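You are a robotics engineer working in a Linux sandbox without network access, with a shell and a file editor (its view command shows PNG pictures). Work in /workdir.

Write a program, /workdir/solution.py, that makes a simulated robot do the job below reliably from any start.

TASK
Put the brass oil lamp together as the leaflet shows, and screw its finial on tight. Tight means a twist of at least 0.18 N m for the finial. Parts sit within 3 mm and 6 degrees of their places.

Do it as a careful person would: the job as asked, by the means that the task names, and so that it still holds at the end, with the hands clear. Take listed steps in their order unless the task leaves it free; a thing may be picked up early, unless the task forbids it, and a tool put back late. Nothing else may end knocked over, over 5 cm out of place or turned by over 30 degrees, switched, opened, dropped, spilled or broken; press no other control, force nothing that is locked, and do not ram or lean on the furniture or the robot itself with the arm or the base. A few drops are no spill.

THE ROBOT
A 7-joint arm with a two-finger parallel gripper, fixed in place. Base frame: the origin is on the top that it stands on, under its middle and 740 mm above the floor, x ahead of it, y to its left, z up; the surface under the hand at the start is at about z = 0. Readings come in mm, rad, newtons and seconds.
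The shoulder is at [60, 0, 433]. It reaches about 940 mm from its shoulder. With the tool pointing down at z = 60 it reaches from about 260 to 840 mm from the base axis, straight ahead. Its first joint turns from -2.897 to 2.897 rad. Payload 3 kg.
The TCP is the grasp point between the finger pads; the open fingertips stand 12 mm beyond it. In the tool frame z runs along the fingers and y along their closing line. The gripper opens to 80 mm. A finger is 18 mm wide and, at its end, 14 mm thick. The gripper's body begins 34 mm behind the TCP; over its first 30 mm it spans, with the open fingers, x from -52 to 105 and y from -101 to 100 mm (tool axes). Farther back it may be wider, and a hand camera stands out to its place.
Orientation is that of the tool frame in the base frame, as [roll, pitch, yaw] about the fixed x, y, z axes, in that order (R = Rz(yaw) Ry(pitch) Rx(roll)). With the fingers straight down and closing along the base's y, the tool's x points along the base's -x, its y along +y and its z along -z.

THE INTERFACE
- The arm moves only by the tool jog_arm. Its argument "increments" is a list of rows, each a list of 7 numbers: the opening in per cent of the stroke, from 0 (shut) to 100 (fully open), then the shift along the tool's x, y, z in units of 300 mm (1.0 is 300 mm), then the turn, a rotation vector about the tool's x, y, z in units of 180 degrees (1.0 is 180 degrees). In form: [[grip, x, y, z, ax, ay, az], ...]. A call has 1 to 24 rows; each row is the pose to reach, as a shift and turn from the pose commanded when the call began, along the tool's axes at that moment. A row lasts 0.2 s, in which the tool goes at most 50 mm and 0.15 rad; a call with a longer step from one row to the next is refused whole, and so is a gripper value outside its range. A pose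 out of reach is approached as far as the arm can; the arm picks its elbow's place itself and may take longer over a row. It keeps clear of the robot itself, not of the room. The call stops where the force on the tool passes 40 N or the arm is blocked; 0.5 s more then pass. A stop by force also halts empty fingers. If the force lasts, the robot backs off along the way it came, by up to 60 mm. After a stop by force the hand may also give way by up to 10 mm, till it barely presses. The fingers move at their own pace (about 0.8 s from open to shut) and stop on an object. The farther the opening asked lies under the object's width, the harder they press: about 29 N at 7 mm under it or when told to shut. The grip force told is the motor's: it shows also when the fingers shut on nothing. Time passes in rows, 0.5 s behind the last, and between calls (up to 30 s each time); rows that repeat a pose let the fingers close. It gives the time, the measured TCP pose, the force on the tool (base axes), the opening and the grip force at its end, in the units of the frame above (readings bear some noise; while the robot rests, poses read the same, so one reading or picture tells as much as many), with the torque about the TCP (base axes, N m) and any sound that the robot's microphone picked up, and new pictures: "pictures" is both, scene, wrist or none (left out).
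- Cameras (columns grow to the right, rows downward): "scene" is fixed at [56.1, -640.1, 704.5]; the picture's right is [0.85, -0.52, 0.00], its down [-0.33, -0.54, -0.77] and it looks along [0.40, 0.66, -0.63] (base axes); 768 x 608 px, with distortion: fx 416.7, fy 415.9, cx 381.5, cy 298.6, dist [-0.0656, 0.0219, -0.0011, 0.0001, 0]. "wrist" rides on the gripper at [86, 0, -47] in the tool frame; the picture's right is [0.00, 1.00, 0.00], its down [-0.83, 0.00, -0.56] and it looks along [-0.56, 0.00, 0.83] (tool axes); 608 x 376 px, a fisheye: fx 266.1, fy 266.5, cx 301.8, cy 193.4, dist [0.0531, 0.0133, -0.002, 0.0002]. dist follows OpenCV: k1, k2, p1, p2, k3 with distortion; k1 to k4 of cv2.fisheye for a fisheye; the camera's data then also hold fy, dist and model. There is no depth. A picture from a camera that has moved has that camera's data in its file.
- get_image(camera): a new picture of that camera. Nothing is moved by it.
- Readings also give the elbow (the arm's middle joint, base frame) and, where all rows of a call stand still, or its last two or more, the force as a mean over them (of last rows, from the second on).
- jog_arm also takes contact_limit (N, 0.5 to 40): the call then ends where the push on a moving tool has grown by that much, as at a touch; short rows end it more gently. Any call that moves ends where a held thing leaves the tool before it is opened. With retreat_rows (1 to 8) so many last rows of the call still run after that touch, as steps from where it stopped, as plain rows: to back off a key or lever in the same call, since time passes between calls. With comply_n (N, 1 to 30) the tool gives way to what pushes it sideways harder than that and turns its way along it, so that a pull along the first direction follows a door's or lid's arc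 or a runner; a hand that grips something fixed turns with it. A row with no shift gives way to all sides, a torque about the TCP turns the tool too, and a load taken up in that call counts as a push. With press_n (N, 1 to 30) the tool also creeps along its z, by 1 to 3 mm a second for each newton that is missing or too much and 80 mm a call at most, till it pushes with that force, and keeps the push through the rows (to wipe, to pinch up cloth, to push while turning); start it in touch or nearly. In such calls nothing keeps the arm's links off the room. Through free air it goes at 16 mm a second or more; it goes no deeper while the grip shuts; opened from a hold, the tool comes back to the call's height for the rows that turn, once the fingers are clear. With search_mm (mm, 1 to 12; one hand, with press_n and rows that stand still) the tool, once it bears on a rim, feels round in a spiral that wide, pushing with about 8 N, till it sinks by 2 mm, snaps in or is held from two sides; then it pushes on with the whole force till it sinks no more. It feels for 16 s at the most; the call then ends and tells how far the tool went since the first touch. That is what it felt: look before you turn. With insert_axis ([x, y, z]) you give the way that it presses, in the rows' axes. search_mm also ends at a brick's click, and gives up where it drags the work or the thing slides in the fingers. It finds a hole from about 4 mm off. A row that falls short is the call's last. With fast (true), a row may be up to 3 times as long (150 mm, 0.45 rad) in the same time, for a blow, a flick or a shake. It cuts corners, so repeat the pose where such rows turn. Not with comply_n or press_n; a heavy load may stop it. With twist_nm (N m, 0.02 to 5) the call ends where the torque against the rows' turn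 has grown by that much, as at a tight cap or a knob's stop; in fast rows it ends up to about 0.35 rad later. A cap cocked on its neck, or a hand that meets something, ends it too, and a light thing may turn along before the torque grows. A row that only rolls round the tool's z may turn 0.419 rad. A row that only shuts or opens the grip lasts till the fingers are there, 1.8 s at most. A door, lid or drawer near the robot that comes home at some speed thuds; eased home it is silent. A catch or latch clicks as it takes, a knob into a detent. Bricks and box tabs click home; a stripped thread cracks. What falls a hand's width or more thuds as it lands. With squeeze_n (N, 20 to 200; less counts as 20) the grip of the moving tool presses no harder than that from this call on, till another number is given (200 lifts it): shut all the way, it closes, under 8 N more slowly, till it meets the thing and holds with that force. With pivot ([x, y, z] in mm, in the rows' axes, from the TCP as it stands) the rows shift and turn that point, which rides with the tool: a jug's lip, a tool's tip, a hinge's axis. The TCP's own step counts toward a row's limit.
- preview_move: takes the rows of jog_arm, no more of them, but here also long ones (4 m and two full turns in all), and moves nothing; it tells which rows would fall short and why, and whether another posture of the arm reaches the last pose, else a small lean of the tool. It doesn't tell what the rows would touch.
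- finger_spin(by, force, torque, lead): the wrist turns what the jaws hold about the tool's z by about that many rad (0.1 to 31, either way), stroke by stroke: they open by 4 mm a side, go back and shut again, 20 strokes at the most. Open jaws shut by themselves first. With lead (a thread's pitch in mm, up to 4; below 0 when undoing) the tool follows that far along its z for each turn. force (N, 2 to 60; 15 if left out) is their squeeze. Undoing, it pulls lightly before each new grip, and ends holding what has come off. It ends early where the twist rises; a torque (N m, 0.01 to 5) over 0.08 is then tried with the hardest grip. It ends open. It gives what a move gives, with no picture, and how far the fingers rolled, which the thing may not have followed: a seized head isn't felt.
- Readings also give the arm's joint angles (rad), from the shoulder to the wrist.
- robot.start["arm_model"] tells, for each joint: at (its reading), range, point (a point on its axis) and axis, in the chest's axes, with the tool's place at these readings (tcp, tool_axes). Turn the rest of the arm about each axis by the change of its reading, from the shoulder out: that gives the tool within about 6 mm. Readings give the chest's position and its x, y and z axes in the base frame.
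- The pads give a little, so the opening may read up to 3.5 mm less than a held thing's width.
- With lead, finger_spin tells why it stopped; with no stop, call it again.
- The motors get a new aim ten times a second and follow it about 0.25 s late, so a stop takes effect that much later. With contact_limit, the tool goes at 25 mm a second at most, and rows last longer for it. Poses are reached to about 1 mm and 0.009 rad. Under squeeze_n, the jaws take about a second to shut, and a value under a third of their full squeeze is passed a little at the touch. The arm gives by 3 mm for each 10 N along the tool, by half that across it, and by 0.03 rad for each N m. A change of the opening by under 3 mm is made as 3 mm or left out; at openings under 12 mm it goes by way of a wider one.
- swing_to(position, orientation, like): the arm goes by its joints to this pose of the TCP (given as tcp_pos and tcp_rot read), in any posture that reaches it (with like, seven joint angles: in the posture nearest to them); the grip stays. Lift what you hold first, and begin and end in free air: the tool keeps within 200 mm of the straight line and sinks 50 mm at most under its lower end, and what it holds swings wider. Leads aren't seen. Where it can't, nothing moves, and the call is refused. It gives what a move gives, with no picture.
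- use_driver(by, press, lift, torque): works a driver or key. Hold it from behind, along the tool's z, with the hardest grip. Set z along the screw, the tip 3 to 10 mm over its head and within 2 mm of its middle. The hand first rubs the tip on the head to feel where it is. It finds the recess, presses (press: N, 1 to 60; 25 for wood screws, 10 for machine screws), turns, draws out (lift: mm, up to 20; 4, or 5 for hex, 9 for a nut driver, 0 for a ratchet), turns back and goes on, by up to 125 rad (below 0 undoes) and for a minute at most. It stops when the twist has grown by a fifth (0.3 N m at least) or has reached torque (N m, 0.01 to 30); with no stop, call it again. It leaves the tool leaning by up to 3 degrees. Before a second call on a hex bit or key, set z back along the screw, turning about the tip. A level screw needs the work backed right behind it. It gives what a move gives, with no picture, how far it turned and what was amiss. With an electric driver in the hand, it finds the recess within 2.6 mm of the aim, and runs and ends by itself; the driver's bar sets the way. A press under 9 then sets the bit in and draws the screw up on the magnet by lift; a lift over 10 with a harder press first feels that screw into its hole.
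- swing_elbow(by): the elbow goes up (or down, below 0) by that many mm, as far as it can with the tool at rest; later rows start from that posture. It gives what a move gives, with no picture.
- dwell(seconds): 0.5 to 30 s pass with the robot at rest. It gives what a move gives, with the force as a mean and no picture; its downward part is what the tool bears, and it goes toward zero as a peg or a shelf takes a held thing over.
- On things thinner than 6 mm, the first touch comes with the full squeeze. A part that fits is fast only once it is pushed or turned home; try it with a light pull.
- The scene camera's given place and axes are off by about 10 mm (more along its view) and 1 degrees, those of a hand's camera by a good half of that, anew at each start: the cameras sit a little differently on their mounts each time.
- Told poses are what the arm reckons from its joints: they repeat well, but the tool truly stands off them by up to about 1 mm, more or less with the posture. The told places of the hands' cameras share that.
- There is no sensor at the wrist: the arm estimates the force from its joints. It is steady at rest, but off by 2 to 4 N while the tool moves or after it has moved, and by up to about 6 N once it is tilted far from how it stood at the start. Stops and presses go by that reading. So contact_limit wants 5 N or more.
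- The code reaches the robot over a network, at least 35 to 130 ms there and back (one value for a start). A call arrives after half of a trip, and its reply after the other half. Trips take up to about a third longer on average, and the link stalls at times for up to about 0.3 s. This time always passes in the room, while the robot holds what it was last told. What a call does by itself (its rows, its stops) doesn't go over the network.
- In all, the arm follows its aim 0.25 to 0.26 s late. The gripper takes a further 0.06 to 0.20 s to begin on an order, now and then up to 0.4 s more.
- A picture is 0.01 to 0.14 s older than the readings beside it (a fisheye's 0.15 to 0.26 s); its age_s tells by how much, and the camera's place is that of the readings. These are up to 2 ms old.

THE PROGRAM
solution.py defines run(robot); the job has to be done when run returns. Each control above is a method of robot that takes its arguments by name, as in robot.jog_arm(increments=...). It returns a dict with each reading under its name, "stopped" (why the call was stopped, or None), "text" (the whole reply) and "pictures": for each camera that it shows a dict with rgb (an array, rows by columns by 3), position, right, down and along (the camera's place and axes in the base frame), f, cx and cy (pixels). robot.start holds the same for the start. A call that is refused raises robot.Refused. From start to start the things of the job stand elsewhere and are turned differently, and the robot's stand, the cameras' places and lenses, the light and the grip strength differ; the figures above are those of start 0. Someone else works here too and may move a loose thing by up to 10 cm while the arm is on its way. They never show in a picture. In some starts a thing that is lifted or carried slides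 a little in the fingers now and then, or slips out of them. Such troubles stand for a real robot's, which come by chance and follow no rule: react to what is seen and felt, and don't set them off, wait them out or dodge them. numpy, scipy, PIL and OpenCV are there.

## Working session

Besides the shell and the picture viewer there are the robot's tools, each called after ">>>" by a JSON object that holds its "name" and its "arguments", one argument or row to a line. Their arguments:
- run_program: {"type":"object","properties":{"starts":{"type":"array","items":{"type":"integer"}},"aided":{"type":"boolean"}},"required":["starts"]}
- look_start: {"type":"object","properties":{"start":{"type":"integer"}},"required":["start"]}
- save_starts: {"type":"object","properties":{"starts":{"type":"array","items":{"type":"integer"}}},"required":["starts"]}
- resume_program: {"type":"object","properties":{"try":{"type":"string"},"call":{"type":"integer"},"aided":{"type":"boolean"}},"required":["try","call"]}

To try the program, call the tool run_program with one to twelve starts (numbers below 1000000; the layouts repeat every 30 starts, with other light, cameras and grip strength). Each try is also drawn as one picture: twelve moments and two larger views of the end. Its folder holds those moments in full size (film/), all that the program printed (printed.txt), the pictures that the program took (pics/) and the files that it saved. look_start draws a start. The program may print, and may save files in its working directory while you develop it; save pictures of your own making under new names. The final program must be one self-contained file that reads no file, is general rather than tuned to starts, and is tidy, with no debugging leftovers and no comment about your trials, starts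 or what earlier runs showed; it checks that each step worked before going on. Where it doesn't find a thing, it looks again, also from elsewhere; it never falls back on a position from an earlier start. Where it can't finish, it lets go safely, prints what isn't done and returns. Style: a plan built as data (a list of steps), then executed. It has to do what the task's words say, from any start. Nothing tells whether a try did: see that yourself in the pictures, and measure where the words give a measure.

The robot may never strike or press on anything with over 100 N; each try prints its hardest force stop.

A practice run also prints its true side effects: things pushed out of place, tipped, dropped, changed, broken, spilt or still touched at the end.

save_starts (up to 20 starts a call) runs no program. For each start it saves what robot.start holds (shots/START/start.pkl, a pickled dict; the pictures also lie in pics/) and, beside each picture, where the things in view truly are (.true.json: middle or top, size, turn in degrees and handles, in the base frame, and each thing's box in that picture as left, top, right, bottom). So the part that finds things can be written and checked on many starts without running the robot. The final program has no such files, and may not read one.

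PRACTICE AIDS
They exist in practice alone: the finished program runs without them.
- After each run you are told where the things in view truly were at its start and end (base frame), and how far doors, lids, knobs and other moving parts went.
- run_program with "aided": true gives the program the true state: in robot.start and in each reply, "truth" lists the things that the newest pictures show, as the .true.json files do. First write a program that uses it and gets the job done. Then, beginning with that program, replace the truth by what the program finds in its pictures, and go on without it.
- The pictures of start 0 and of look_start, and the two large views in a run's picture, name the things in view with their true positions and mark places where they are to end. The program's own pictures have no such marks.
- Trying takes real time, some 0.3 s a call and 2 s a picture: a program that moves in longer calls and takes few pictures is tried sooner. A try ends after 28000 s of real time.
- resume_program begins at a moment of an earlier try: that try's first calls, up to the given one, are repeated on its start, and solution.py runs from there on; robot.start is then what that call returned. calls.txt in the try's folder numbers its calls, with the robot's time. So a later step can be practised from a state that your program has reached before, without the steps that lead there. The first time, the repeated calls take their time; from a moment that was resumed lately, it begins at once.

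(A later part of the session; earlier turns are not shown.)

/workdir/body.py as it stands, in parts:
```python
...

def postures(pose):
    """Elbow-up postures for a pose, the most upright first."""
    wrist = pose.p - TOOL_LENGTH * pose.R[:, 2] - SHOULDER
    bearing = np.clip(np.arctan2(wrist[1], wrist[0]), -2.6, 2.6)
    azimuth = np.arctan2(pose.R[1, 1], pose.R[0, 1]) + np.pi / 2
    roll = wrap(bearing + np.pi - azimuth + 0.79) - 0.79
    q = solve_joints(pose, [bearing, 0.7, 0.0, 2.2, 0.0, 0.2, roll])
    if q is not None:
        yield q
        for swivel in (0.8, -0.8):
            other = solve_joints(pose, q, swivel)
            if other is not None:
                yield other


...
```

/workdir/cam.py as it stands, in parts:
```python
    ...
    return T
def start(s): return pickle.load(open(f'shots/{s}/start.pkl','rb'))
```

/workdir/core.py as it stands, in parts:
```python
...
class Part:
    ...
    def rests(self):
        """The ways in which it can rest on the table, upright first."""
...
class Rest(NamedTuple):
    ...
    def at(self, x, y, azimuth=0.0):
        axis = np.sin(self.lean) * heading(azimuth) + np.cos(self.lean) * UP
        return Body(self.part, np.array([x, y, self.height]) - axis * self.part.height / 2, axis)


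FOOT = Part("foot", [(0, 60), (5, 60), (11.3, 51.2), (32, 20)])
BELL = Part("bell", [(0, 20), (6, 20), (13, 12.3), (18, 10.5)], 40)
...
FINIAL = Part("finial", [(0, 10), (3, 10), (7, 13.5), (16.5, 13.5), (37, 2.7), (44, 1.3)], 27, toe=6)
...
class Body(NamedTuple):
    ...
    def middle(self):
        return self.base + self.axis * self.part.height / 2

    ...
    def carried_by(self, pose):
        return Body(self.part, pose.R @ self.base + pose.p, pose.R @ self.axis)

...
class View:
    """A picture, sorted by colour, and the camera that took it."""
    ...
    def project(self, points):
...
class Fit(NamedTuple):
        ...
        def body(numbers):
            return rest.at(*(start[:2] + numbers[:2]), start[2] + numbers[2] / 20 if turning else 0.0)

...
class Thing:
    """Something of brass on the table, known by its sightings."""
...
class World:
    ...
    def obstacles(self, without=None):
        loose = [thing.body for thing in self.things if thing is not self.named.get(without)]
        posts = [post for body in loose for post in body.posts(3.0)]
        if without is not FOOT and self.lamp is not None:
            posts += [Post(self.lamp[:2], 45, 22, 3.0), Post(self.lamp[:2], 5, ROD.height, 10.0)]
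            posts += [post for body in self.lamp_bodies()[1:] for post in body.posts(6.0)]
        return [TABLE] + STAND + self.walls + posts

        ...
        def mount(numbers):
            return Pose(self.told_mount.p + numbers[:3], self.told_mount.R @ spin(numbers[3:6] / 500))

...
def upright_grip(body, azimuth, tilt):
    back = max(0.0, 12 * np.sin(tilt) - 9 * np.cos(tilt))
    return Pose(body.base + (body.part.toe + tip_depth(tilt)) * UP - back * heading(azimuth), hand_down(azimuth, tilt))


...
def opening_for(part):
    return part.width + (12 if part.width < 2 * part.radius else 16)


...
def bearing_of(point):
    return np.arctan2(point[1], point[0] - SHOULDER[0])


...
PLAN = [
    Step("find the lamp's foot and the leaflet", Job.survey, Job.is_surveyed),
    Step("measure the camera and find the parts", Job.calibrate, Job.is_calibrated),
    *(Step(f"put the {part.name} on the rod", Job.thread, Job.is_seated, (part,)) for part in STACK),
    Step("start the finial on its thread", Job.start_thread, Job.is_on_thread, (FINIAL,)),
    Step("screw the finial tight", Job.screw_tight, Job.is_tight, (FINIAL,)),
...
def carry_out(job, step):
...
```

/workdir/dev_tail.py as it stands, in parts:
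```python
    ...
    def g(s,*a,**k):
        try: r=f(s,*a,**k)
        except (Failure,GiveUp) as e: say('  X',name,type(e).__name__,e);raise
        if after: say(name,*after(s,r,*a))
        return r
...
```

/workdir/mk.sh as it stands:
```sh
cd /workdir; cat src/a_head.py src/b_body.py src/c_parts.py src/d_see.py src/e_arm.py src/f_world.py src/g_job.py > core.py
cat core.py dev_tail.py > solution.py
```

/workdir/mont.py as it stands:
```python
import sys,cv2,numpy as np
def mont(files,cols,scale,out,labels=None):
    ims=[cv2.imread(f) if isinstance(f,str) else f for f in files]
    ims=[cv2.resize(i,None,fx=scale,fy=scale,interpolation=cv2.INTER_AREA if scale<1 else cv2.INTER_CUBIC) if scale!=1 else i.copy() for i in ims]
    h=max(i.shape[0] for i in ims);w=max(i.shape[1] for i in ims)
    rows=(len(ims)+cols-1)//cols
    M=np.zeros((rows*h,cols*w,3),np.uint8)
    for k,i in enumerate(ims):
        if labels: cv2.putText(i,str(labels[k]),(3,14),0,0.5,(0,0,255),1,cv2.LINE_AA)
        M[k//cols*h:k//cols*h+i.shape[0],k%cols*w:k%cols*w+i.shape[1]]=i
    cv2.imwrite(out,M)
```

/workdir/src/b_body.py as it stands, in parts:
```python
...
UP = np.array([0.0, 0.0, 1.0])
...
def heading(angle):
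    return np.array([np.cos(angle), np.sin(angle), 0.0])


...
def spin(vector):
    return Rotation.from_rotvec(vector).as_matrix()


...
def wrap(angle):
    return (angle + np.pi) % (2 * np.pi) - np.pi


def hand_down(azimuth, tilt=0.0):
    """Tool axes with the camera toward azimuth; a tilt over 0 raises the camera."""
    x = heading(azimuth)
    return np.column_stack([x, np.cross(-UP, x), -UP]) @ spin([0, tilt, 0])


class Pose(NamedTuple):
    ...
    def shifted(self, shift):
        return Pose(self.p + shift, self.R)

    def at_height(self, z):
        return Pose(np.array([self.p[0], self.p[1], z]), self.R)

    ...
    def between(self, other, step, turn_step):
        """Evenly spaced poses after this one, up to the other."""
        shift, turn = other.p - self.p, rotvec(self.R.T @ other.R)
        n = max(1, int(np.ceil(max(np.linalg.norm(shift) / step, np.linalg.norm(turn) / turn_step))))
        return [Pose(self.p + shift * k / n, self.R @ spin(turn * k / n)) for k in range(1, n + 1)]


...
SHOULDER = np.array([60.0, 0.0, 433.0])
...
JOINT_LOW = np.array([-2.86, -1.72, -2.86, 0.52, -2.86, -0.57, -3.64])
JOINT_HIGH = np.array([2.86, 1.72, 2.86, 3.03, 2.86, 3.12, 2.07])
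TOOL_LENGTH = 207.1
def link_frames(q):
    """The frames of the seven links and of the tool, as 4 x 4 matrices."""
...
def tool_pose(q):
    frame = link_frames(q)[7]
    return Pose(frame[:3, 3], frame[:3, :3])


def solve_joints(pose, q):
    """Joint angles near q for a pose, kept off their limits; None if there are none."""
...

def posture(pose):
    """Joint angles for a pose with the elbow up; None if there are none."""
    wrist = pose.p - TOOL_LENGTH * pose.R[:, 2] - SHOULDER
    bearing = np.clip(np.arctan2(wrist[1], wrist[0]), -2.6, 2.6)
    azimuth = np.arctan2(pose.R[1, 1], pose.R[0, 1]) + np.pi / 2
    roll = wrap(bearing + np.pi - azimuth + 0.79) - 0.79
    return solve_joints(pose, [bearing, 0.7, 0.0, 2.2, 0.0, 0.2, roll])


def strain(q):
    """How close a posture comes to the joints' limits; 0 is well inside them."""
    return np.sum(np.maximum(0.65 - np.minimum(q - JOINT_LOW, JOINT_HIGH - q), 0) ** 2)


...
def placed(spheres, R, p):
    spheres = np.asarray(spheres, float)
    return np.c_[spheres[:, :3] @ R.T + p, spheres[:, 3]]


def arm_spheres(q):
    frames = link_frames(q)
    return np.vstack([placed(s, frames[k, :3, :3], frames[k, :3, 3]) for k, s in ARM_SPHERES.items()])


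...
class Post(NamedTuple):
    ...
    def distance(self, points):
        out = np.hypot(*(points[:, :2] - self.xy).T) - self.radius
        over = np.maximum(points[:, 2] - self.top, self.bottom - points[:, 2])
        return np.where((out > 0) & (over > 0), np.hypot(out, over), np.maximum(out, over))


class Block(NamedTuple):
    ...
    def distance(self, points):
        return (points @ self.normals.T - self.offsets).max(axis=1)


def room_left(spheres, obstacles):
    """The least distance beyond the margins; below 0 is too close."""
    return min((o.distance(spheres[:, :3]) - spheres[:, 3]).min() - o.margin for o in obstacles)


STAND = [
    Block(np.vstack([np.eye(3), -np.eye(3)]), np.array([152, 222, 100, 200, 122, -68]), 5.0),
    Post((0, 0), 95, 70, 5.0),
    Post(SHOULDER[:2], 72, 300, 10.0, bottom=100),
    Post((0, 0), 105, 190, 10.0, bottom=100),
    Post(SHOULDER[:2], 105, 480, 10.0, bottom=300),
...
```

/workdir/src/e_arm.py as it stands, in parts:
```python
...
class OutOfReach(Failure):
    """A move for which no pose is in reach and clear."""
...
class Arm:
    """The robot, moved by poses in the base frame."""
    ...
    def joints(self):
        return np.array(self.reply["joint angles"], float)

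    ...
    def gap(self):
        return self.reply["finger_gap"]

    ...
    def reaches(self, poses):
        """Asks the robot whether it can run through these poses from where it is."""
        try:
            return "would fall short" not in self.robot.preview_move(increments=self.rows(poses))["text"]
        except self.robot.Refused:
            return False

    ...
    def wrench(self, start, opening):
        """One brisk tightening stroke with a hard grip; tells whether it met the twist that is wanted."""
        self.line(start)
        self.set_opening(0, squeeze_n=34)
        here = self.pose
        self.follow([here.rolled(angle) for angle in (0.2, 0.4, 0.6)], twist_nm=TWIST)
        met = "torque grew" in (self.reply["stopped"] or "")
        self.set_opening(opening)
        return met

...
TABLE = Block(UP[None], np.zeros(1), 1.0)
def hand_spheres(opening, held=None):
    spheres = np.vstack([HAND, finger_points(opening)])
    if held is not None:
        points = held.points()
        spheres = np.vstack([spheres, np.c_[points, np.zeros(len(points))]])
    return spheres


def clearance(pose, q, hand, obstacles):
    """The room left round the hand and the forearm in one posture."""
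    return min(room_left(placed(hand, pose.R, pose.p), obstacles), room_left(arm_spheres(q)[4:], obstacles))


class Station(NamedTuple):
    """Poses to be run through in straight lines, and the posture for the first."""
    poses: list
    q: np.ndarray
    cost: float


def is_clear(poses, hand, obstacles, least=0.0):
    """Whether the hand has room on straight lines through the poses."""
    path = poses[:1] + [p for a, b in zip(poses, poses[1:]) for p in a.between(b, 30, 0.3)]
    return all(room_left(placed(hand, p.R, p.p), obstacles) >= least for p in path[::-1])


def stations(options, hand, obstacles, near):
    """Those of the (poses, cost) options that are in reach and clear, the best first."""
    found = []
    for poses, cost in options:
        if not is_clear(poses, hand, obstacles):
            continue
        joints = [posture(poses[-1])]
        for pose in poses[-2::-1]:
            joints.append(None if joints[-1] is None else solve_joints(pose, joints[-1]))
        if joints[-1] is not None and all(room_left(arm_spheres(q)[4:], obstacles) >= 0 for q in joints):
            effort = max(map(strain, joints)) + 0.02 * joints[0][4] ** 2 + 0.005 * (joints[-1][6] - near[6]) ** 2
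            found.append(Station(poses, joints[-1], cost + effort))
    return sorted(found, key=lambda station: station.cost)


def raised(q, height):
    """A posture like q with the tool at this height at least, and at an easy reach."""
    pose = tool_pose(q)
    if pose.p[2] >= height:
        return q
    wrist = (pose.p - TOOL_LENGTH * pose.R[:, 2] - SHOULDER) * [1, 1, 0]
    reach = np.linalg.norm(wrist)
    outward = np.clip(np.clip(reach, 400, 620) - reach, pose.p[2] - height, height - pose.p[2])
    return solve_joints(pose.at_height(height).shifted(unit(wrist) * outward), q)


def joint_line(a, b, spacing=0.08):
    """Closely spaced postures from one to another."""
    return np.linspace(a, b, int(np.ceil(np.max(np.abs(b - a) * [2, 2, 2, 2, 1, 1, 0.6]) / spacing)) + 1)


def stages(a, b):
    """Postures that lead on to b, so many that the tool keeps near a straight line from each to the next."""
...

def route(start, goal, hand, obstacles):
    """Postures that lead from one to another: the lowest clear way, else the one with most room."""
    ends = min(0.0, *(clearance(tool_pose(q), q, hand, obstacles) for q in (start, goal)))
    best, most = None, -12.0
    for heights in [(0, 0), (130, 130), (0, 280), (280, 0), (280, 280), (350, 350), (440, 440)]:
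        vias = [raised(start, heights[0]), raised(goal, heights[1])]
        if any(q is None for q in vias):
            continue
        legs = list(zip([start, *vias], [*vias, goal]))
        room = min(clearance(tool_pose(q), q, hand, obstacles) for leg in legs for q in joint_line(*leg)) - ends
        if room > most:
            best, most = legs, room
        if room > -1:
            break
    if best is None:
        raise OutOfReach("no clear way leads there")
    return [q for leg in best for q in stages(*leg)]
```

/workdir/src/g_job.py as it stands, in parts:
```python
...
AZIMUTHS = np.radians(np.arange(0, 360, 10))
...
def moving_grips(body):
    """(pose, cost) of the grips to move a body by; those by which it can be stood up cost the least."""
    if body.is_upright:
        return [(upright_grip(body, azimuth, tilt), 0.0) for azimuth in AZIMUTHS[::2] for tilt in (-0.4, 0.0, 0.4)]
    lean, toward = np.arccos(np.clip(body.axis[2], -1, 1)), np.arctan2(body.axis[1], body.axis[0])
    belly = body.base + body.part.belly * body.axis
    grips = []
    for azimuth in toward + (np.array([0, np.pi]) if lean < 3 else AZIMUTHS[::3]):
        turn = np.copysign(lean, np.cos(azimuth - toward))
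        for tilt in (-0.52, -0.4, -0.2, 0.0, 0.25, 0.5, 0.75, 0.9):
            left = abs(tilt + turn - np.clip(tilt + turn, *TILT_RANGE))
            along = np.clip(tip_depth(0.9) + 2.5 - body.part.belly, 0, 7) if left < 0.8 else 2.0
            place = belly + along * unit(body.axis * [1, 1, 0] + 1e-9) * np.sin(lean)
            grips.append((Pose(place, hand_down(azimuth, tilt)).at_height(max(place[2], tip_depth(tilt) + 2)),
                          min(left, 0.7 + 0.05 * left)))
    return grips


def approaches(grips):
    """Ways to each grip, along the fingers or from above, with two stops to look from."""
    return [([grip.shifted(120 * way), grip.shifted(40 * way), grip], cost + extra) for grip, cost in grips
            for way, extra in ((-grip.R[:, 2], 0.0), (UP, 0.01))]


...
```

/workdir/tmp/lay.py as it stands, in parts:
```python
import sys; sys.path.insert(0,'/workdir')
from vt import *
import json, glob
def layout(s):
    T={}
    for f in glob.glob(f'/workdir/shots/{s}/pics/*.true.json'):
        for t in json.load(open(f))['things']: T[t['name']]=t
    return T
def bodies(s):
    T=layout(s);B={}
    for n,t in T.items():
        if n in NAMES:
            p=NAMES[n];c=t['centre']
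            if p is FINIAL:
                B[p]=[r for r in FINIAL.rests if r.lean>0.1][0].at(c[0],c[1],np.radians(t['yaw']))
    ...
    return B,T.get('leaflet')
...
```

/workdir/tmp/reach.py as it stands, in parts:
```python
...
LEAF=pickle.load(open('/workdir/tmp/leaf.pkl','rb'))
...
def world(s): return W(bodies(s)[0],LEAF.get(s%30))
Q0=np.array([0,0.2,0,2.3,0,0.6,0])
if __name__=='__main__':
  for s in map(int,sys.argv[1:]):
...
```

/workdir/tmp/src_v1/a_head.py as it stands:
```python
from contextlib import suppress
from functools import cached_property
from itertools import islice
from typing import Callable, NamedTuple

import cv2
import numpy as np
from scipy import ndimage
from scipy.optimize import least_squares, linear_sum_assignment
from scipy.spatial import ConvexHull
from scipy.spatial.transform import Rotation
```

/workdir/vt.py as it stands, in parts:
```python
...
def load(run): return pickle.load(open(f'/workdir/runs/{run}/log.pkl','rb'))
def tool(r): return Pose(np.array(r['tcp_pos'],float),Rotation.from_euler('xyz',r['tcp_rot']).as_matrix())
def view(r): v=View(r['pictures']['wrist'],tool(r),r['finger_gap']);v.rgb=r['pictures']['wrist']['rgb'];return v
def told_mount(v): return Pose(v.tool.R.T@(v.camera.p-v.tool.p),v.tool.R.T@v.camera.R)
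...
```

View /workdir/tmp/why.png

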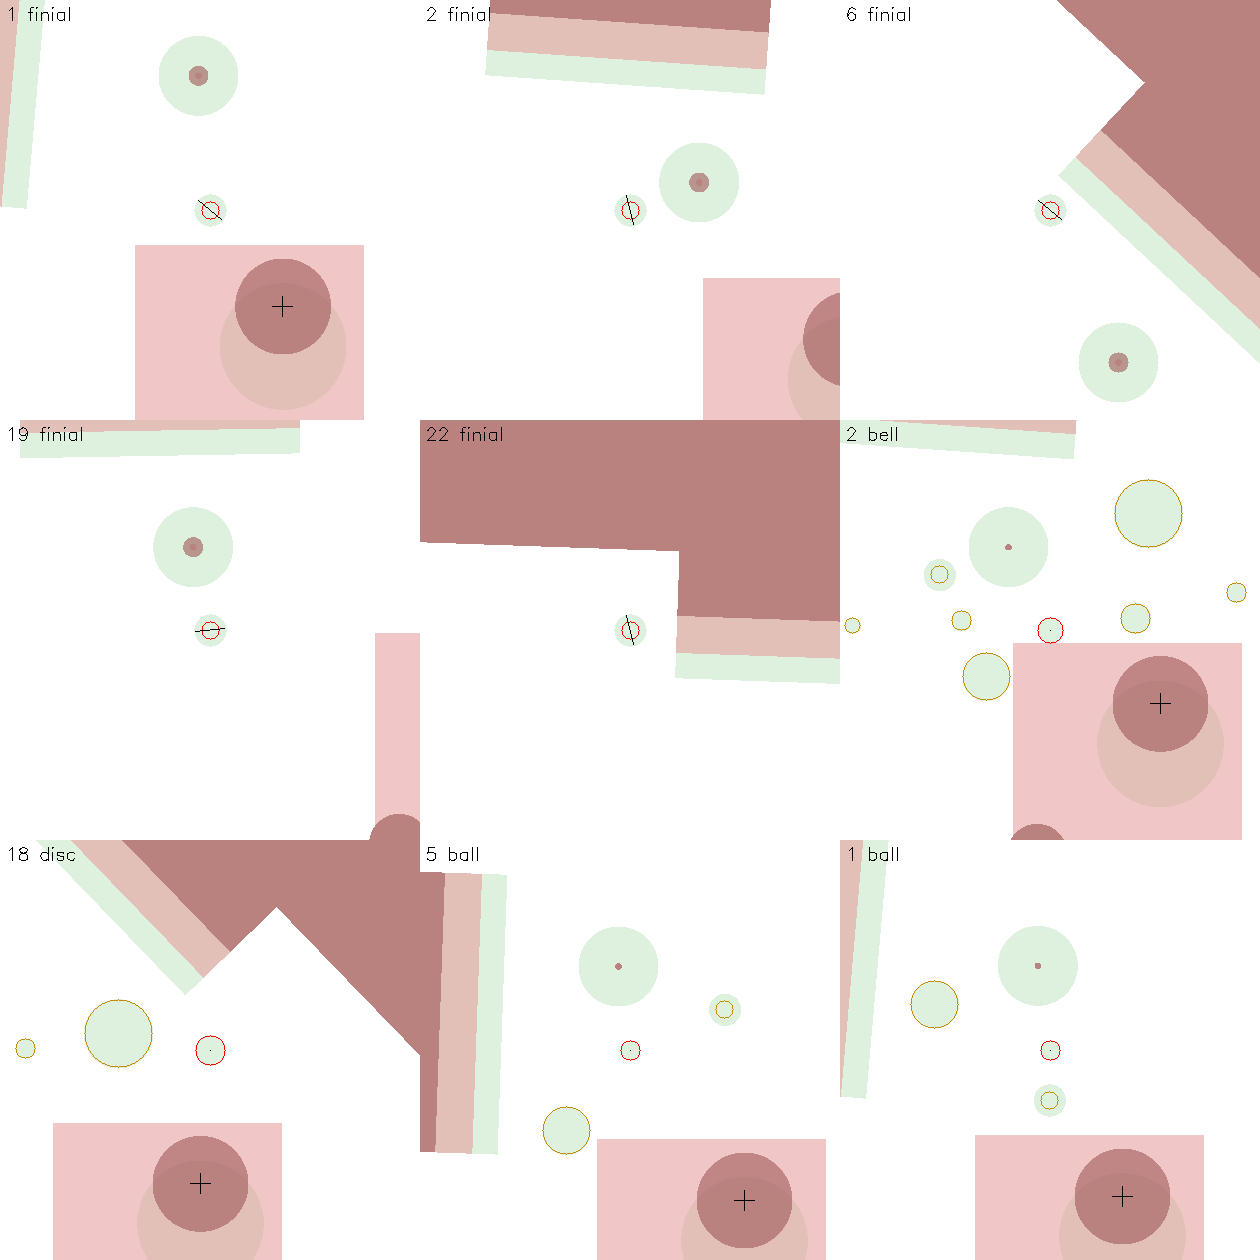

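```bash
cd /workdir && cat > tmp/stand.py <<'EOF'
import sys; sys.path.insert(0,'/workdir')
from vt import *
ims=[]
for s in map(int,sys.argv[1:]):
    d=pickle.load(open(f'shots/{s}/start.pkl','rb'));v=View(d['pictures']['scene']);im=v.rgb[...,::-1].copy()
    P=np.array([[x,y,z] for z in (68,100) for x,y in((152,222),(152,-122),(-200,-122),(-200,222))],float)
    c=v.project(np.array([60,50,100.]));k=3;x0,y0=int(c[0]-105),int(c[1]-90)
    im=cv2.copyMakeBorder(im,300,300,300,300,0)[y0+300:y0+480,x0+300:x0+510];im=cv2.resize(im,None,fx=k,fy=k,interpolation=cv2.INTER_CUBIC)
    px=((v.project(P)-[x0,y0]+.5)*k).astype(np.int32)
    for r in (px[:4],px[4:]): cv2.polylines(im,[r],True,(0,0,255),1)
    cv2.putText(im,str(s),(5,25),0,0.8,(0,255,255),2);ims.append(im)
cv2.imwrite('tmp/stand.png',np.vstack([np.hstack(ims[i:i+2]) for i in range(0,len(ims),2)]))
EOF
OMP_NUM_THREADS=1 python3 tmp/stand.py 2 32 1 18
```

```text
(no output)
```

View /workdir/tmp/stand.png

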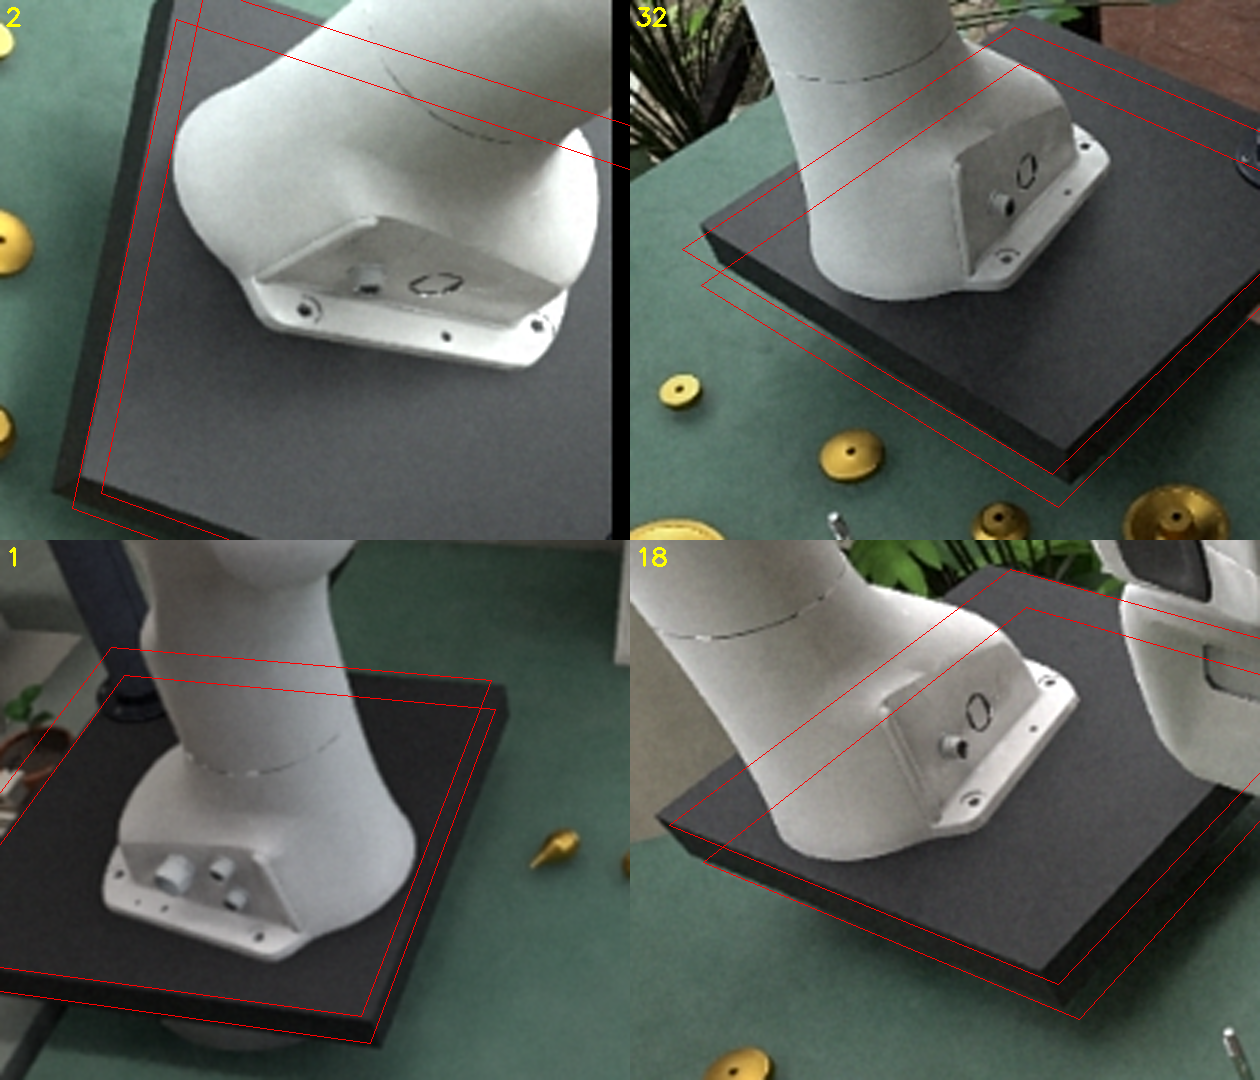

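```bash
cd /workdir && cat > tmp/ik1.py <<'EOF'
import sys; sys.path.insert(0,'/workdir'); sys.path.insert(0,'/workdir/tmp')
from reach import *
import time
np.set_printoptions(precision=2,suppress=True,linewidth=200)
for q4 in (2.8,2.9,2.97,3.0,3.03): print(q4,np.linalg.norm(link_frames(np.array([0,0,0,q4,0,0,0.]))[5,:3,3]-SHOULDER))
rng=np.random.default_rng(0)
for r in (250,270,294,320):
  for z in (208,241):
    P=Pose(np.array([60+r,0,z*1.]),hand_down(np.pi))
    t=time.time();q=posture(P);t=time.time()-t
    S=[solve_joints(P,rng.uniform(JOINT_LOW,JOINT_HIGH)*[.5,.5,.6,0,.5,.5,.3]+[0,0,0,2.5,0,0,0]) for _ in range(40)]
    S=[s for s in S if s is not None]
    print(r,z,q,'%.0f ms'%(t*1e3),len(S),min(S,key=strain) if S else None)
EOF
OMP_NUM_THREADS=1 python3 tmp/ik1.py; grep -E "^ *[0-9.]+ (take|sight)" runs/025_start3/trace.txt | cut -c1-150 | tail -12
```

```text
2.8 289.4401104601155
2.9 257.16739755165304
2.97 234.3822165258192
3.0 224.59037106679196
3.03 214.79308000902438
250 208 None 4 ms 0 None
250 241 None 2 ms 0 None
270 208 None 1 ms 1 [-0.86  0.23  1.    2.61  2.68 -0.44 -2.59]
270 241 None 2 ms 0 None
294 208 None 2 ms 30 [-1.14 -1.09  1.57  2.92  1.45  1.11 -0.9 ]
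294 241 None 2 ms 33 [-1.07 -1.12  1.41  2.94  1.32  1.16 -0.85]
320 208 None 2 ms 29 [ 1.9   1.01 -1.56  2.85  1.41  1.04 -0.9 ]
320 241 None 2 ms 32 [-1.17 -1.1   1.45  2.86  1.32  1.15 -0.86]
 301.3 sight lamp [ 142.3 -282.9    0. ] [-0.7  0.1] q [-1.2  0.1 -0.   2.4 -0.   1.3 -0. ]
 340.7 take small dish threading_grips True q [-0.3  1.1 -0.8  1.9 -0.2  0.1 -1.7] tilt 0.72 gap 21.5 N 30.9
 345.4 sight lamp [ 142.5 -283.1    0. ] [-0.5 -0.1] q [-1.2  0.  -0.1  2.5 -0.   1.2 -0. ]
 382.8 take cone threading_grips True q [-0.6  0.8 -0.7  2.2 -0.3  0.7 -0.9] tilt 0.72 gap 28.9 N 31.2
 386.1 sight lamp [ 142.5 -283.2    0. ] [-0.5 -0.2] q [-1.2  0.1 -0.   2.4 -0.   1.3 -0. ]
 426.1 take finial moving_grips True q [ 0.7  1.  -0.9  2.5 -0.2  0.4 -0.8] tilt 0.90 gap 26.6 N 31.0
 466.2 take finial threading_grips True q [-0.8  0.5 -0.   2.3  0.   0.4  0.1] tilt -0.00 gap 26.3 N 30.9
 492.1 take finial threading_grips True q [-0.7  0.5 -0.   2.3  0.   0.4  1.5] tilt -0.00 gap 26.3 N 30.9
 517.9 take finial threading_grips True q [-0.9  0.5 -0.   2.3  0.   0.4  0.4] tilt 0.00 gap 26.3 N 31.4
 544.5 take finial threading_grips True q [-1.   0.5  0.   2.3 -0.   0.4 -1.1] tilt -0.00 gap 26.6 N 30.7
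 570.6 take finial threading_grips True q [-1.   0.5  0.   2.3 -0.   0.4 -2.7] tilt -0.01 gap 26.6 N 31.1
 598.0 take finial threading_grips True q [-1.   0.5  0.1  2.3 -0.1  0.4 -3.3] tilt -0.00 gap 26.3 N 30.8
```

```bash
cd /workdir && cp -r src tmp/src_v2 && cat > tmp/fake.py <<'EOF'
"""Kinematic stand-in for the robot, to try the planner on many layouts."""
import sys; sys.path.insert(0,'/workdir'); sys.path.insert(0,'/workdir/tmp')
from reach import *
import time,io,contextlib
np.set_printoptions(precision=2,suppress=True,linewidth=200)
core.fit_close=lambda v,u,b,s:b
class V:
    def __init__(s,w,tool): s.w=w;s.tool=tool;s.camera=Pose(tool.p+tool.R@w.mount.p,None)
    def unhidden(s,*a): return None
    def round_spot(s,*a): return 1
    def on_level(s,*a): return s.w.lamp.copy()
class FW(W):
    def view(s,pic,tool,o): return V(s,tool)
    def take_in(s,*a): pass
    def height_error(s,*a): return 0
    def is_free(s,spot): return room_left(np.array([[*spot[:2], 30, 50], [*spot[:2], 100, 110]]), s.obstacles()[1:]) >= 0
def loose_ik(pose,q):
    lo,hi=core.JOINT_LOW,core.JOINT_HIGH
    r=solve_joints(pose,q)
    if r is None:
        core.JOINT_LOW,core.JOINT_HIGH=lo-0.05,hi+0.05;r=solve_joints(pose,q);core.JOINT_LOW,core.JOINT_HIGH=lo,hi
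    return r
class Rob:
    class Refused(Exception): pass
    def __init__(s,q): s.q=q;s.gap=80;s.start=s.rep();s.swings=0;s.job=None;s.length=0
    def rep(s,stopped=None):
        P=tool_pose(s.q);return {'tcp_pos':P.p,'tcp_rot':Rotation.from_matrix(P.R).as_euler('xyz'),'joint angles':s.q,'finger_gap':s.gap,'stopped':stopped,'pictures':{'wrist':None}}
    def swing_to(s,position,like,orientation): s.length+=np.abs(s.q-like).max();s.q=np.array(like);s.swings+=1;return s.rep()
    def run(s,rows):
        P=tool_pose(s.q);q=s.q
        for r in rows:
            for T in tool_pose(q).between(Pose(P.p+P.R@np.array(r[1:4])*300,P.R@spin(np.array(r[4:])*np.pi)),30,.2):
                n=loose_ik(T,q)
                if n is None: return q,False
                q=n
        return q,True
    def preview_move(s,increments): return {'text':'' if s.run(increments)[1] else 'would fall short'}
    def jog_arm(s,increments,pictures=None,twist_nm=None,press_n=None,**k):
        if press_n: increments=[[increments[0][0],0,0,5/300,0,0,0]]
        if twist_nm: return s.rep('torque grew')
        s.q,ok=s.run(increments);g=increments[-1][0]*.8
        if g>0: s.gap=g
        elif s.gap>0 and 'squeeze_n' in k:
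            p=s.job.aim;t=s.job.world.named.get(p)
            s.gap=(p.height if t and abs(t.body.axis@tool_pose(s.q).R[:,1])>.7 else p.width)-.6
        return s.rep()
    def finger_spin(s,**k): s.gap=35;return s.rep('stop')
class FJ(Job):
    def __init__(s,w,rob):
        s.arm=Arm(rob);s.world=w;s.bearing=bearing_of(np.mean([t.body.base for t in w.things],axis=0))
        s.held=None;s.way_out=None;s.visited=[];s.last_seen={};s.tight_strokes=0;rob.job=s;s.notes=[]
    def take(s,p,g): s.aim=p;s.notes.append(p.name[:2]+g.__name__[0]);super().take(p,g)
    def release(s):
        b=s.held.carried_by(s.arm.pose);super().release()
        if np.hypot(*(b.base-s.world.lamp)[:2])>20:
            p=b.part;t=Thing();t.body=p.rests[0].at(*b.middle[:2]) if b.axis[2]>np.cos(p.tipping) else p.rests[1].at(*b.middle[:2],np.arctan2(b.axis[1],b.axis[0]))
            s.world.things.append(t);s.world.named[p]=t
def variant(n):
    B,_=bodies(n%30);leaf=LEAF[n%30]
    if n<30: return B,leaf
    rng=np.random.default_rng(n)
    while True:
        a=rng.uniform(-.3,.3);R=spin([0,0,a]);d=np.r_[rng.uniform(-40,40,2),0];c=B[FOOT].base
        mv=lambda p:(R@(p-c)+c+d)[:2]
        loose=[p for p in B if p is not FOOT];small=[p for p in loose if p.radius<30];to=dict(zip(small,rng.permutation(small)))
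        N={p:(FINIAL.rests[1] if p is FINIAL else p.rests[0]).at(*mv(B[to.get(p,p)].middle),rng.uniform(0,6.3)) for p in B}
        L=(mv(np.r_[leaf[0],0]),leaf[1]+np.degrees(a))
        r={p:np.linalg.norm((b.middle-SHOULDER)[:2]) for p,b in N.items()}
        if not 290<r[FOOT]<680 or max(r.values())>840: continue
        if any(STAND[0].distance(np.r_[b.middle[:2],80][None])[0]<max(18,p.radius-5) for p,b in N.items()): continue
        return N,L
def trial(n):
    B,leaf=variant(n);w=FW(B,leaf);b=bearing_of(w.lamp)
    rob=Rob(core.solve_joints(Pose(SHOULDER+400*heading(b),hand_down(b+np.pi,.25)).at_height(400),[b,0,0,2.2,0,.5,0]));j=FJ(w,rob);t=time.time();res='ok'
    out=io.StringIO()
    with contextlib.redirect_stdout(out):
        for step in PLAN[2:]:
            try: carry_out(j,step)
            except GiveUp: res='FAIL '+step.text;break
    extra=[k for k in j.notes if k[2]=='m']
    return '%d %s %s swings %d len %.0f %.0fs %s'%(n,res,' '.join(extra),rob.swings,rob.length,time.time()-t,sorted(set(out.getvalue().splitlines())) or '')
if __name__=='__main__':
    from multiprocessing import Pool
    with Pool(2) as P:
        for r in P.imap(trial,map(int,sys.argv[1:])): print(r,flush=True)
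EOF
export OMP_NUM_THREADS=1; time python3 tmp/fake.py 0 1 2 3 4 5 6 22 2>&1 | cut -c1-220
```

```text
0 FAIL start the finial on its thread fim swings 70 len 83 38s ['start the finial on its thread: the finial does not go onto the rod']
1 FAIL start the finial on its thread smm fim fim fim fim fim fim swings 33 len 53 14s ['start the finial on its thread: no pose for it is in reach and clear']
2 FAIL put the bell on the rod bem bem bem bem bem bem swings 0 len 0 2s ['put the bell on the rod: no pose for it is in reach and clear']
3 FAIL start the finial on its thread fim swings 47 len 63 30s ['start the finial on its thread: no pose for it is in reach and clear']
4 FAIL start the finial on its thread fim swings 77 len 91 41s ['start the finial on its thread: the finial does not go onto the rod']
5 FAIL put the ball on the rod bam bam bam bam bam bam swings 21 len 27 28s ['put the ball on the rod: no pose for it is in reach and clear']
6 FAIL start the finial on its thread fim fim fim fim fim fim swings 40 len 51 14s ['start the finial on its thread: no pose for it is in reach and clear']
22 FAIL start the finial on its thread fim fim fim fim fim fim swings 55 len 34 17s ['start the finial on its thread: no pose for it is in reach and clear']
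real	1m36.220s
user	3m1.984s
sys	0m0.114s
```

```bash
cd /workdir && sed -i 's|0,0,5/300,0,0,0|0,0,8/300,0,0,0|' tmp/fake.py && cat > tmp/ik2.py <<'EOF'
import sys; sys.path.insert(0,'/workdir'); sys.path.insert(0,'/workdir/tmp')
from reach import *
from multiprocessing import Pool
np.set_printoptions(precision=2,suppress=True,linewidth=200)
SEEDS=[(0,.7,0,2.2,0,.2,0),(-1.1,-1.0,1.4,2.8,1.3,1.0,-.9),(1.9,1.0,-1.56,2.8,1.4,1.0,-.9),(.8,.8,-.8,2.6,.7,.6,-.5),(.5,.7,-.5,2.5,.3,.3,-.3),(1.2,1.0,-1.2,2.7,1.2,.6,-.8),(.8,.8,-.8,2.6,1.5,0,-1.4),(0,.7,0,2.2,1.2,.2,-1.2),(0,.7,0,2.2,2.6,0,-2.6)]
def seeds(P,t):
    w=P.p-TOOL_LENGTH*P.R[:,2]-SHOULDER;b=np.arctan2(w[1],w[0]);az=np.arctan2(P.R[1,1],P.R[0,1])+np.pi/2
    for s in ((1,-1) if t[4] else (1,)):
        q=np.array(t)*[s,1,s,1,s,1,s];q[0]+=b;q[6]=wrap(q[6]+b+np.pi-az+.79)-.79;yield q
def f(n):
    rng=np.random.default_rng(n);hand=hand_spheres(50)
    while True:
        P=Pose(np.array([60+rng.uniform(130,420),0,rng.choice([18,18,60,130,210,245])]),hand_down(rng.uniform(0,6.28),rng.uniform(-.5,.9)))
        if room_left(placed(hand,P.R,P.p),STAND)>0: break
    ok=lambda q:q is not None and room_left(arm_spheres(q),STAND+[TABLE])>0
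    R=[min([strain(q) for q in (solve_joints(P,s) for s in seeds(P,t)) if ok(q)],default=9) for t in SEEDS]
    b=9
    if min(R)>5:
        b=min([strain(q) for q in (solve_joints(P,rng.uniform(JOINT_LOW,JOINT_HIGH)*[.7,.7,.7,0,1,.5,1]+[0,0,0,2.5,0,0,0]) for _ in range(25)) if ok(q)],default=9)
    return R+[b]
if __name__=='__main__':
    A=np.array(Pool(2).map(f,range(700)));ok=A<5
    print('any',ok.any(1).mean(),'each',ok.mean(0))
    for k in range(1,len(SEEDS)): print(k,(ok[:,0]|ok[:,k]).mean(),[round((ok[:,0]|ok[:,k]|ok[:,j]).mean(),2) for j in range(len(SEEDS))])
EOF
OMP_NUM_THREADS=1 python3 tmp/ik2.py
```

```text
any 0.9485714285714286 each [0.69 0.88 0.88 0.85 0.72 0.89 0.89 0.88 0.58 0.01]
1 0.8857142857142857 [np.float64(0.89), np.float64(0.89), np.float64(0.89), np.float64(0.9), np.float64(0.89), np.float64(0.9), np.float64(0.9), np.float64(0.9), np.float64(0.94)]
2 0.8857142857142857 [np.float64(0.89), np.float64(0.89), np.float64(0.89), np.float64(0.9), np.float64(0.89), np.float64(0.89), np.float64(0.9), np.float64(0.9), np.float64(0.94)]
3 0.8614285714285714 [np.float64(0.86), np.float64(0.9), np.float64(0.9), np.float64(0.86), np.float64(0.87), np.float64(0.89), np.float64(0.9), np.float64(0.9), np.float64(0.94)]
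4 0.7285714285714285 [np.float64(0.73), np.float64(0.89), np.float64(0.89), np.float64(0.87), np.float64(0.73), np.float64(0.89), np.float64(0.9), np.float64(0.89), np.float64(0.94)]
5 0.89 [np.float64(0.89), np.float64(0.9), np.float64(0.89), np.float64(0.89), np.float64(0.89), np.float64(0.89), np.float64(0.9), np.float64(0.9), np.float64(0.94)]
6 0.8971428571428571 [np.float64(0.9), np.float64(0.9), np.float64(0.9), np.float64(0.9), np.float64(0.9), np.float64(0.9), np.float64(0.9), np.float64(0.9), np.float64(0.94)]
7 0.89 [np.float64(0.89), np.float64(0.9), np.float64(0.9), np.float64(0.9), np.float64(0.89), np.float64(0.9), np.float64(0.9), np.float64(0.89), np.float64(0.94)]
8 0.9328571428571428 [np.float64(0.93), np.float64(0.94), np.float64(0.94), np.float64(0.94), np.float64(0.94), np.float64(0.94), np.float64(0.94), np.float64(0.94), np.float64(0.93)]
```

```bash
cd /workdir && python3 - <<'EOF'
import re
def sub(f,a,b):
    s=open(f).read();assert s.count(a)==1,(f,a,s.count(a));open(f,'w').write(s.replace(a,b))
s=open('src/b_body.py').read()
a=s.index('def posture(pose):');b=s.index('def strain(q):')
s=s[:a]+'''def postures(pose):
    """Joint angles for a pose: with the elbow up, with it out to either side, and with the wrist turned over."""
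    wrist = pose.p - TOOL_LENGTH * pose.R[:, 2] - SHOULDER
    bearing = np.clip(np.arctan2(wrist[1], wrist[0]), -2.6, 2.6)
    azimuth = np.arctan2(pose.R[1, 1], pose.R[0, 1]) + np.pi / 2
    for elbow, twist in [(0, 0), (0.8, 1.5), (-0.8, -1.5), (0, 2.6), (0, -2.6)]:
        roll = wrap(bearing + np.pi - azimuth - twist + 0.79) - 0.79
        q = solve_joints(pose, [bearing + elbow, 0.7, -elbow, 2.2 + abs(elbow) / 2, twist, 0.1, roll])
        if q is not None:
            yield q


'''+s[b:]
open('src/b_body.py','w').write(s)
s=open('src/e_arm.py').read()
a=s.index('def clearance(');b=s.index('class Station')
s=s[:a]+'''def clearance(q, hand, obstacles):
    """The room left round the hand and the arm in one posture."""
    pose = tool_pose(q)
    return room_left(np.vstack([placed(hand, pose.R, pose.p), arm_spheres(q)]), obstacles)


'''+s[b:]
a=s.index('def stations(');b=s.index('def raised(')
s=s[:a]+'''def runs_through(poses, obstacles):
    """The ways, as lists of postures, in which the arm can run through the poses."""
    for last in postures(poses[-1]):
        run = [last]
        for pose in poses[-2::-1]:
            run.insert(0, None if run[0] is None else solve_joints(pose, run[0]))
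        if run[0] is not None and all(room_left(arm_spheres(q), obstacles) >= 0 for q in run):
            yield run


def stations(options, hand, obstacles, near):
    """Those of the (poses, cost) options that are in reach and clear, the best first."""
    found = []
    for poses, cost in options:
        if is_clear(poses, hand, obstacles) and (run := next(runs_through(poses, obstacles), None)):
            effort = max(map(strain, run)) + 0.03 * run[-1][4] ** 2 + 0.005 * (run[0][6] - near[6]) ** 2
            found.append(Station(poses, run[0], cost + effort))
    return sorted(found, key=lambda station: station.cost)


'''+s[b:]
a=s.index('def route(')
s=s[:a]+'''def detour(start, goal, is_free):
    """Postures from one to another with free lines between them, found by growing a tree from either end."""
    def furthest(a, b):
        return [a, *takewhile(is_free, joint_line(a, b)[1:])][-1]

    chance = np.random.default_rng(0)
    trees = [[[start]], [[goal]]]
    for _ in range(250):
        aim = np.clip(chance.normal(start + chance.random() * (goal - start), 0.5), JOINT_LOW + 0.1, JOINT_HIGH - 0.1)
        for tree in trees:
            branch = min(tree, key=lambda branch: np.linalg.norm(branch[-1] - aim))
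            aim = furthest(branch[-1], aim)
            tree.append(branch + [aim])
        if np.allclose(trees[0][-1][-1], aim):
            path = trees[0][-1] + trees[1][-1][-2::-1]
            path, short = path if path[0] is start else path[::-1], [start]
            while len(path) > 1:
                path = path[next((k for k in range(len(path) - 1, 1, -1)
                                  if np.allclose(furthest(path[0], path[k]), path[k])), 1):]
                short.append(path[0])
            return short
        trees.reverse()
    raise OutOfReach("no clear way leads there")


def route(start, goal, hand, obstacles):
    """Postures that lead from one to another: straight, over the top, or else by a detour."""
    least = min(0.0, clearance(start, hand, obstacles), clearance(goal, hand, obstacles)) - 1

    def is_free(q):
        pose = tool_pose(q)
        return pose.R[2, 2] < -0.2 and pose.p[2] < 560 and clearance(q, hand, obstacles) > least

    for heights in [(0, 0), (130, 130), (0, 280), (280, 0), (280, 280), (350, 350), (440, 440)]:
        path = [start, raised(start, heights[0]), raised(goal, heights[1]), goal]
        if all(q is not None for q in path) and all(is_free(q) for leg in pairwise(path) for q in joint_line(*leg)):
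            break
    else:
        path = detour(start, goal, is_free)
    return [q for leg in pairwise(path) for q in stages(*leg)]
'''
open('src/e_arm.py','w').write(s)
sub('src/a_head.py','import islice','import islice, pairwise, takewhile')
sub('src/g_job.py','for azimuth in AZIMUTHS[::2] for tilt in (-0.4, 0.0, 0.4)]','for azimuth in AZIMUTHS for tilt in (-0.45, 0.0, 0.45)]')
sub('src/g_job.py','''    for azimuth in toward + (np.array([0, np.pi]) if lean < 3 else AZIMUTHS[::3]):
        turn = np.copysign(lean, np.cos(azimuth - toward))
''','''    for azimuth in toward + (np.radians([0, 180, -20, 20, 160, 200]) if lean < 3 else AZIMUTHS[::3]):
        turn = np.copysign(lean, np.cos(azimuth - toward))
        askew = abs(np.sin(azimuth - toward) * np.sin(lean))
''')
sub('src/g_job.py','min(left, 0.7 + 0.05 * left)))','min(left, 0.7 + 0.05 * left) + askew))')
sub('src/g_job.py','''    return [([grip.shifted(120 * way), grip.shifted(40 * way), grip], cost + extra) for grip, cost in grips
            for way, extra in ((-grip.R[:, 2], 0.0), (UP, 0.01))]''','''    return [([grip.shifted(length * way), grip.shifted(40 * way), grip], cost + extra) for grip, cost in grips
            for way, length, extra in ((-grip.R[:, 2], 120, 0.0), (UP, 120, 0.01), (-grip.R[:, 2], 50, 0.15), (UP, 50, 0.16))]''')
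EOF
python3 --version; sh mk.sh; export OMP_NUM_THREADS=1; time python3 tmp/fake.py 0 1 2 3 5 6 18 19 22 26 2>&1 | cut -c1-220
```

```text
Python 3.13.15
0 ok fim swings 41 len 54 36s 
1 ok fim fim swings 48 len 71 28s 
2 FAIL put the bell on the rod bem bem bem bem bem bem swings 0 len 0 5s ['put the bell on the rod: no pose for it is in reach and clear']
3 ok fim swings 55 len 70 25s 
5 ok fim swings 42 len 56 26s 
6 FAIL start the finial on its thread fim fim fim fim fim fim swings 41 len 51 17s ['start the finial on its thread: no pose for it is in reach and clear']
18 ok dim fim swings 48 len 53 32s 
19 ok fim swings 52 len 49 30s 
22 FAIL start the finial on its thread fim fim fim fim fim fim swings 44 len 37 33s ['start the finial on its thread: no pose for it is in reach and clear']
26 ok fim swings 52 len 72 24s 
real	2m9.656s
user	4m14.644s
sys	0m0.115s
```

```bash
cd /workdir && cat > tmp/b2.py <<'EOF'
import sys; sys.path.insert(0,'/workdir'); sys.path.insert(0,'/workdir/tmp')
from reach import *
w=world(2);p=BELL;b=w.named[p].body;hand=hand_spheres(opening_for(p));obs=w.obstacles(p)
for tilt in (-.55,.45,.6,.72,.8,.85,.93):
  for az in range(0,360,5):
    g=upright_grip(b,np.radians(az),tilt)
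    r=lambda g:np.array([room_left(placed(hand,g.R,g.p),[o]) for o in obs[1:]])
    if r(g).min()>-4:
        print(tilt,az,'grip %.0f(%d)'%(r(g).min(),r(g).argmin()),*['%s%d %.0f(%d)'%(n,L,r(g.shifted(L*way)).min(),r(g.shifted(L*way)).argmin()) for n,way in(('back',-g.R[:,2]),('up',UP)) for L in (25,50,120)], next(postures(g),np.zeros(1)).round(1))
EOF
OMP_NUM_THREADS=1 python3 tmp/b2.py
```

```text
0.6 165 grip -4(0) back25 -11(23) back50 -12(23) back120 -12(23) up25 -11(0) up50 -5(0) up120 1(23) [-0.   0.8  0.5  2.8  0.2  0.   0.5]
0.6 170 grip 1(0) back25 -4(23) back50 -8(23) back120 -10(23) up25 -2(0) up50 -4(0) up120 10(23) [0.  0.8 0.4 2.8 0.2 0.1 0.4]
0.6 175 grip 1(0) back25 2(23) back50 -12(23) back120 -13(23) up25 7(0) up50 -1(0) up120 16(23) [0.1 0.8 0.4 2.8 0.2 0.1 0.4]
0.6 180 grip 1(23) back25 1(23) back50 -7(23) back120 -13(23) up25 2(23) up50 1(0) up120 16(0) [0.2 0.8 0.4 2.8 0.2 0.1 0.3]
0.72 170 grip 1(23) back25 -8(23) back50 -9(23) back120 -10(23) up25 1(23) up50 -4(0) up120 1(23) [-0.   0.8  0.4  2.8  0.2  0.2  0.4]
0.72 175 grip 5(0) back25 -10(23) back50 -12(23) back120 -14(23) up25 6(23) up50 -0(0) up120 6(23) [0.1 0.8 0.4 2.8 0.2 0.3 0.3]
0.72 180 grip 2(23) back25 -4(23) back50 -13(23) back120 -14(23) up25 2(23) up50 -0(0) up120 12(23) [0.1 0.8 0.4 2.7 0.2 0.3 0.3]
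0.8 175 grip 1(23) back25 -11(23) back50 -11(23) back120 -14(23) up25 1(23) up50 -1(0) up120 1(23) [0.  0.8 0.4 2.7 0.2 0.4 0.3]
0.8 180 grip 1(23) back25 -11(23) back50 -13(23) back120 -11(23) up25 1(23) up50 0(0) up120 6(23) [0.1 0.8 0.4 2.7 0.2 0.4 0.3]
0.85 175 grip -3(23) back25 -12(23) back50 -12(23) back120 -12(23) up25 -3(23) up50 -3(23) up120 -3(23) [0.  0.8 0.4 2.7 0.2 0.5 0.3]
0.85 180 grip -1(24) back25 -14(23) back50 -13(23) back120 -13(23) up25 1(23) up50 1(0) up120 3(23) [0.1 0.8 0.4 2.7 0.2 0.5 0.3]
0.93 180 grip -3(24) back25 -14(23) back50 -14(23) back120 -13(23) up25 -2(23) up50 -2(23) up120 -2(23) [0.1 0.8 0.4 2.6 0.2 0.6 0.3]
```

```bash
cd /workdir && cat > tmp/b3.py <<'EOF'
import sys; sys.path.insert(0,'/workdir'); sys.path.insert(0,'/workdir/tmp')
from reach import *
L=[];M=[];N=[]
for s in range(30):
    w=world(s)
    for p,t in w.named.items():
        c=t.body.middle
        L.append((round(STAND[0].distance(np.r_[c[:2],80][None])[0]-p.radius),s,p.name,c[:2].round().tolist()))
        M.append((round(w.walls[0].distance(np.r_[c[:2],0][None])[0]-p.radius),s,p.name))
        N.append((round(min(np.linalg.norm((c-o.body.middle)[:2])-p.radius-q.radius for q,o in w.named.items() if q is not p)),s,p.name))
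print(sorted(L)[:12]);print(sorted(M)[:10]);print(sorted(N)[:12:2])
EOF
OMP_NUM_THREADS=1 python3 tmp/b3.py
```

```text
[(-2, 2, 'bell', [170.0, 165.0]), (-1, 26, 'bell', [171.0, 142.0]), (1, 28, 'disc', [176.0, 50.0]), (3, 2, 'small dish', [100.0, 261.0]), (9, 5, 'small dish', [164.0, 267.0]), (11, 3, 'large dish', [-263.0, -113.0]), (12, 9, 'bell', [184.0, 135.0]), (13, 2, 'disc', [188.0, 37.0]), (13, 22, 'bell', [120.0, 255.0]), (15, 13, 'large dish', [219.0, -175.0]), (21, 9, 'disc', [131.0, 266.0]), (24, 14, 'disc', [199.0, -169.0])]
[(16, 20, 'disc'), (20, 1, 'large dish'), (24, 20, 'small dish'), (30, 6, 'finial'), (30, 7, 'ball'), (32, 4, 'disc'), (35, 24, 'large dish'), (36, 7, 'large dish'), (39, 13, 'finial'), (39, 17, 'finial')]
[(27, 3, 'disc'), (28, 24, 'bell'), (29, 4, 'bell'), (29, 23, 'cone'), (30, 1, 'cone'), (33, 11, 'cone')]
```

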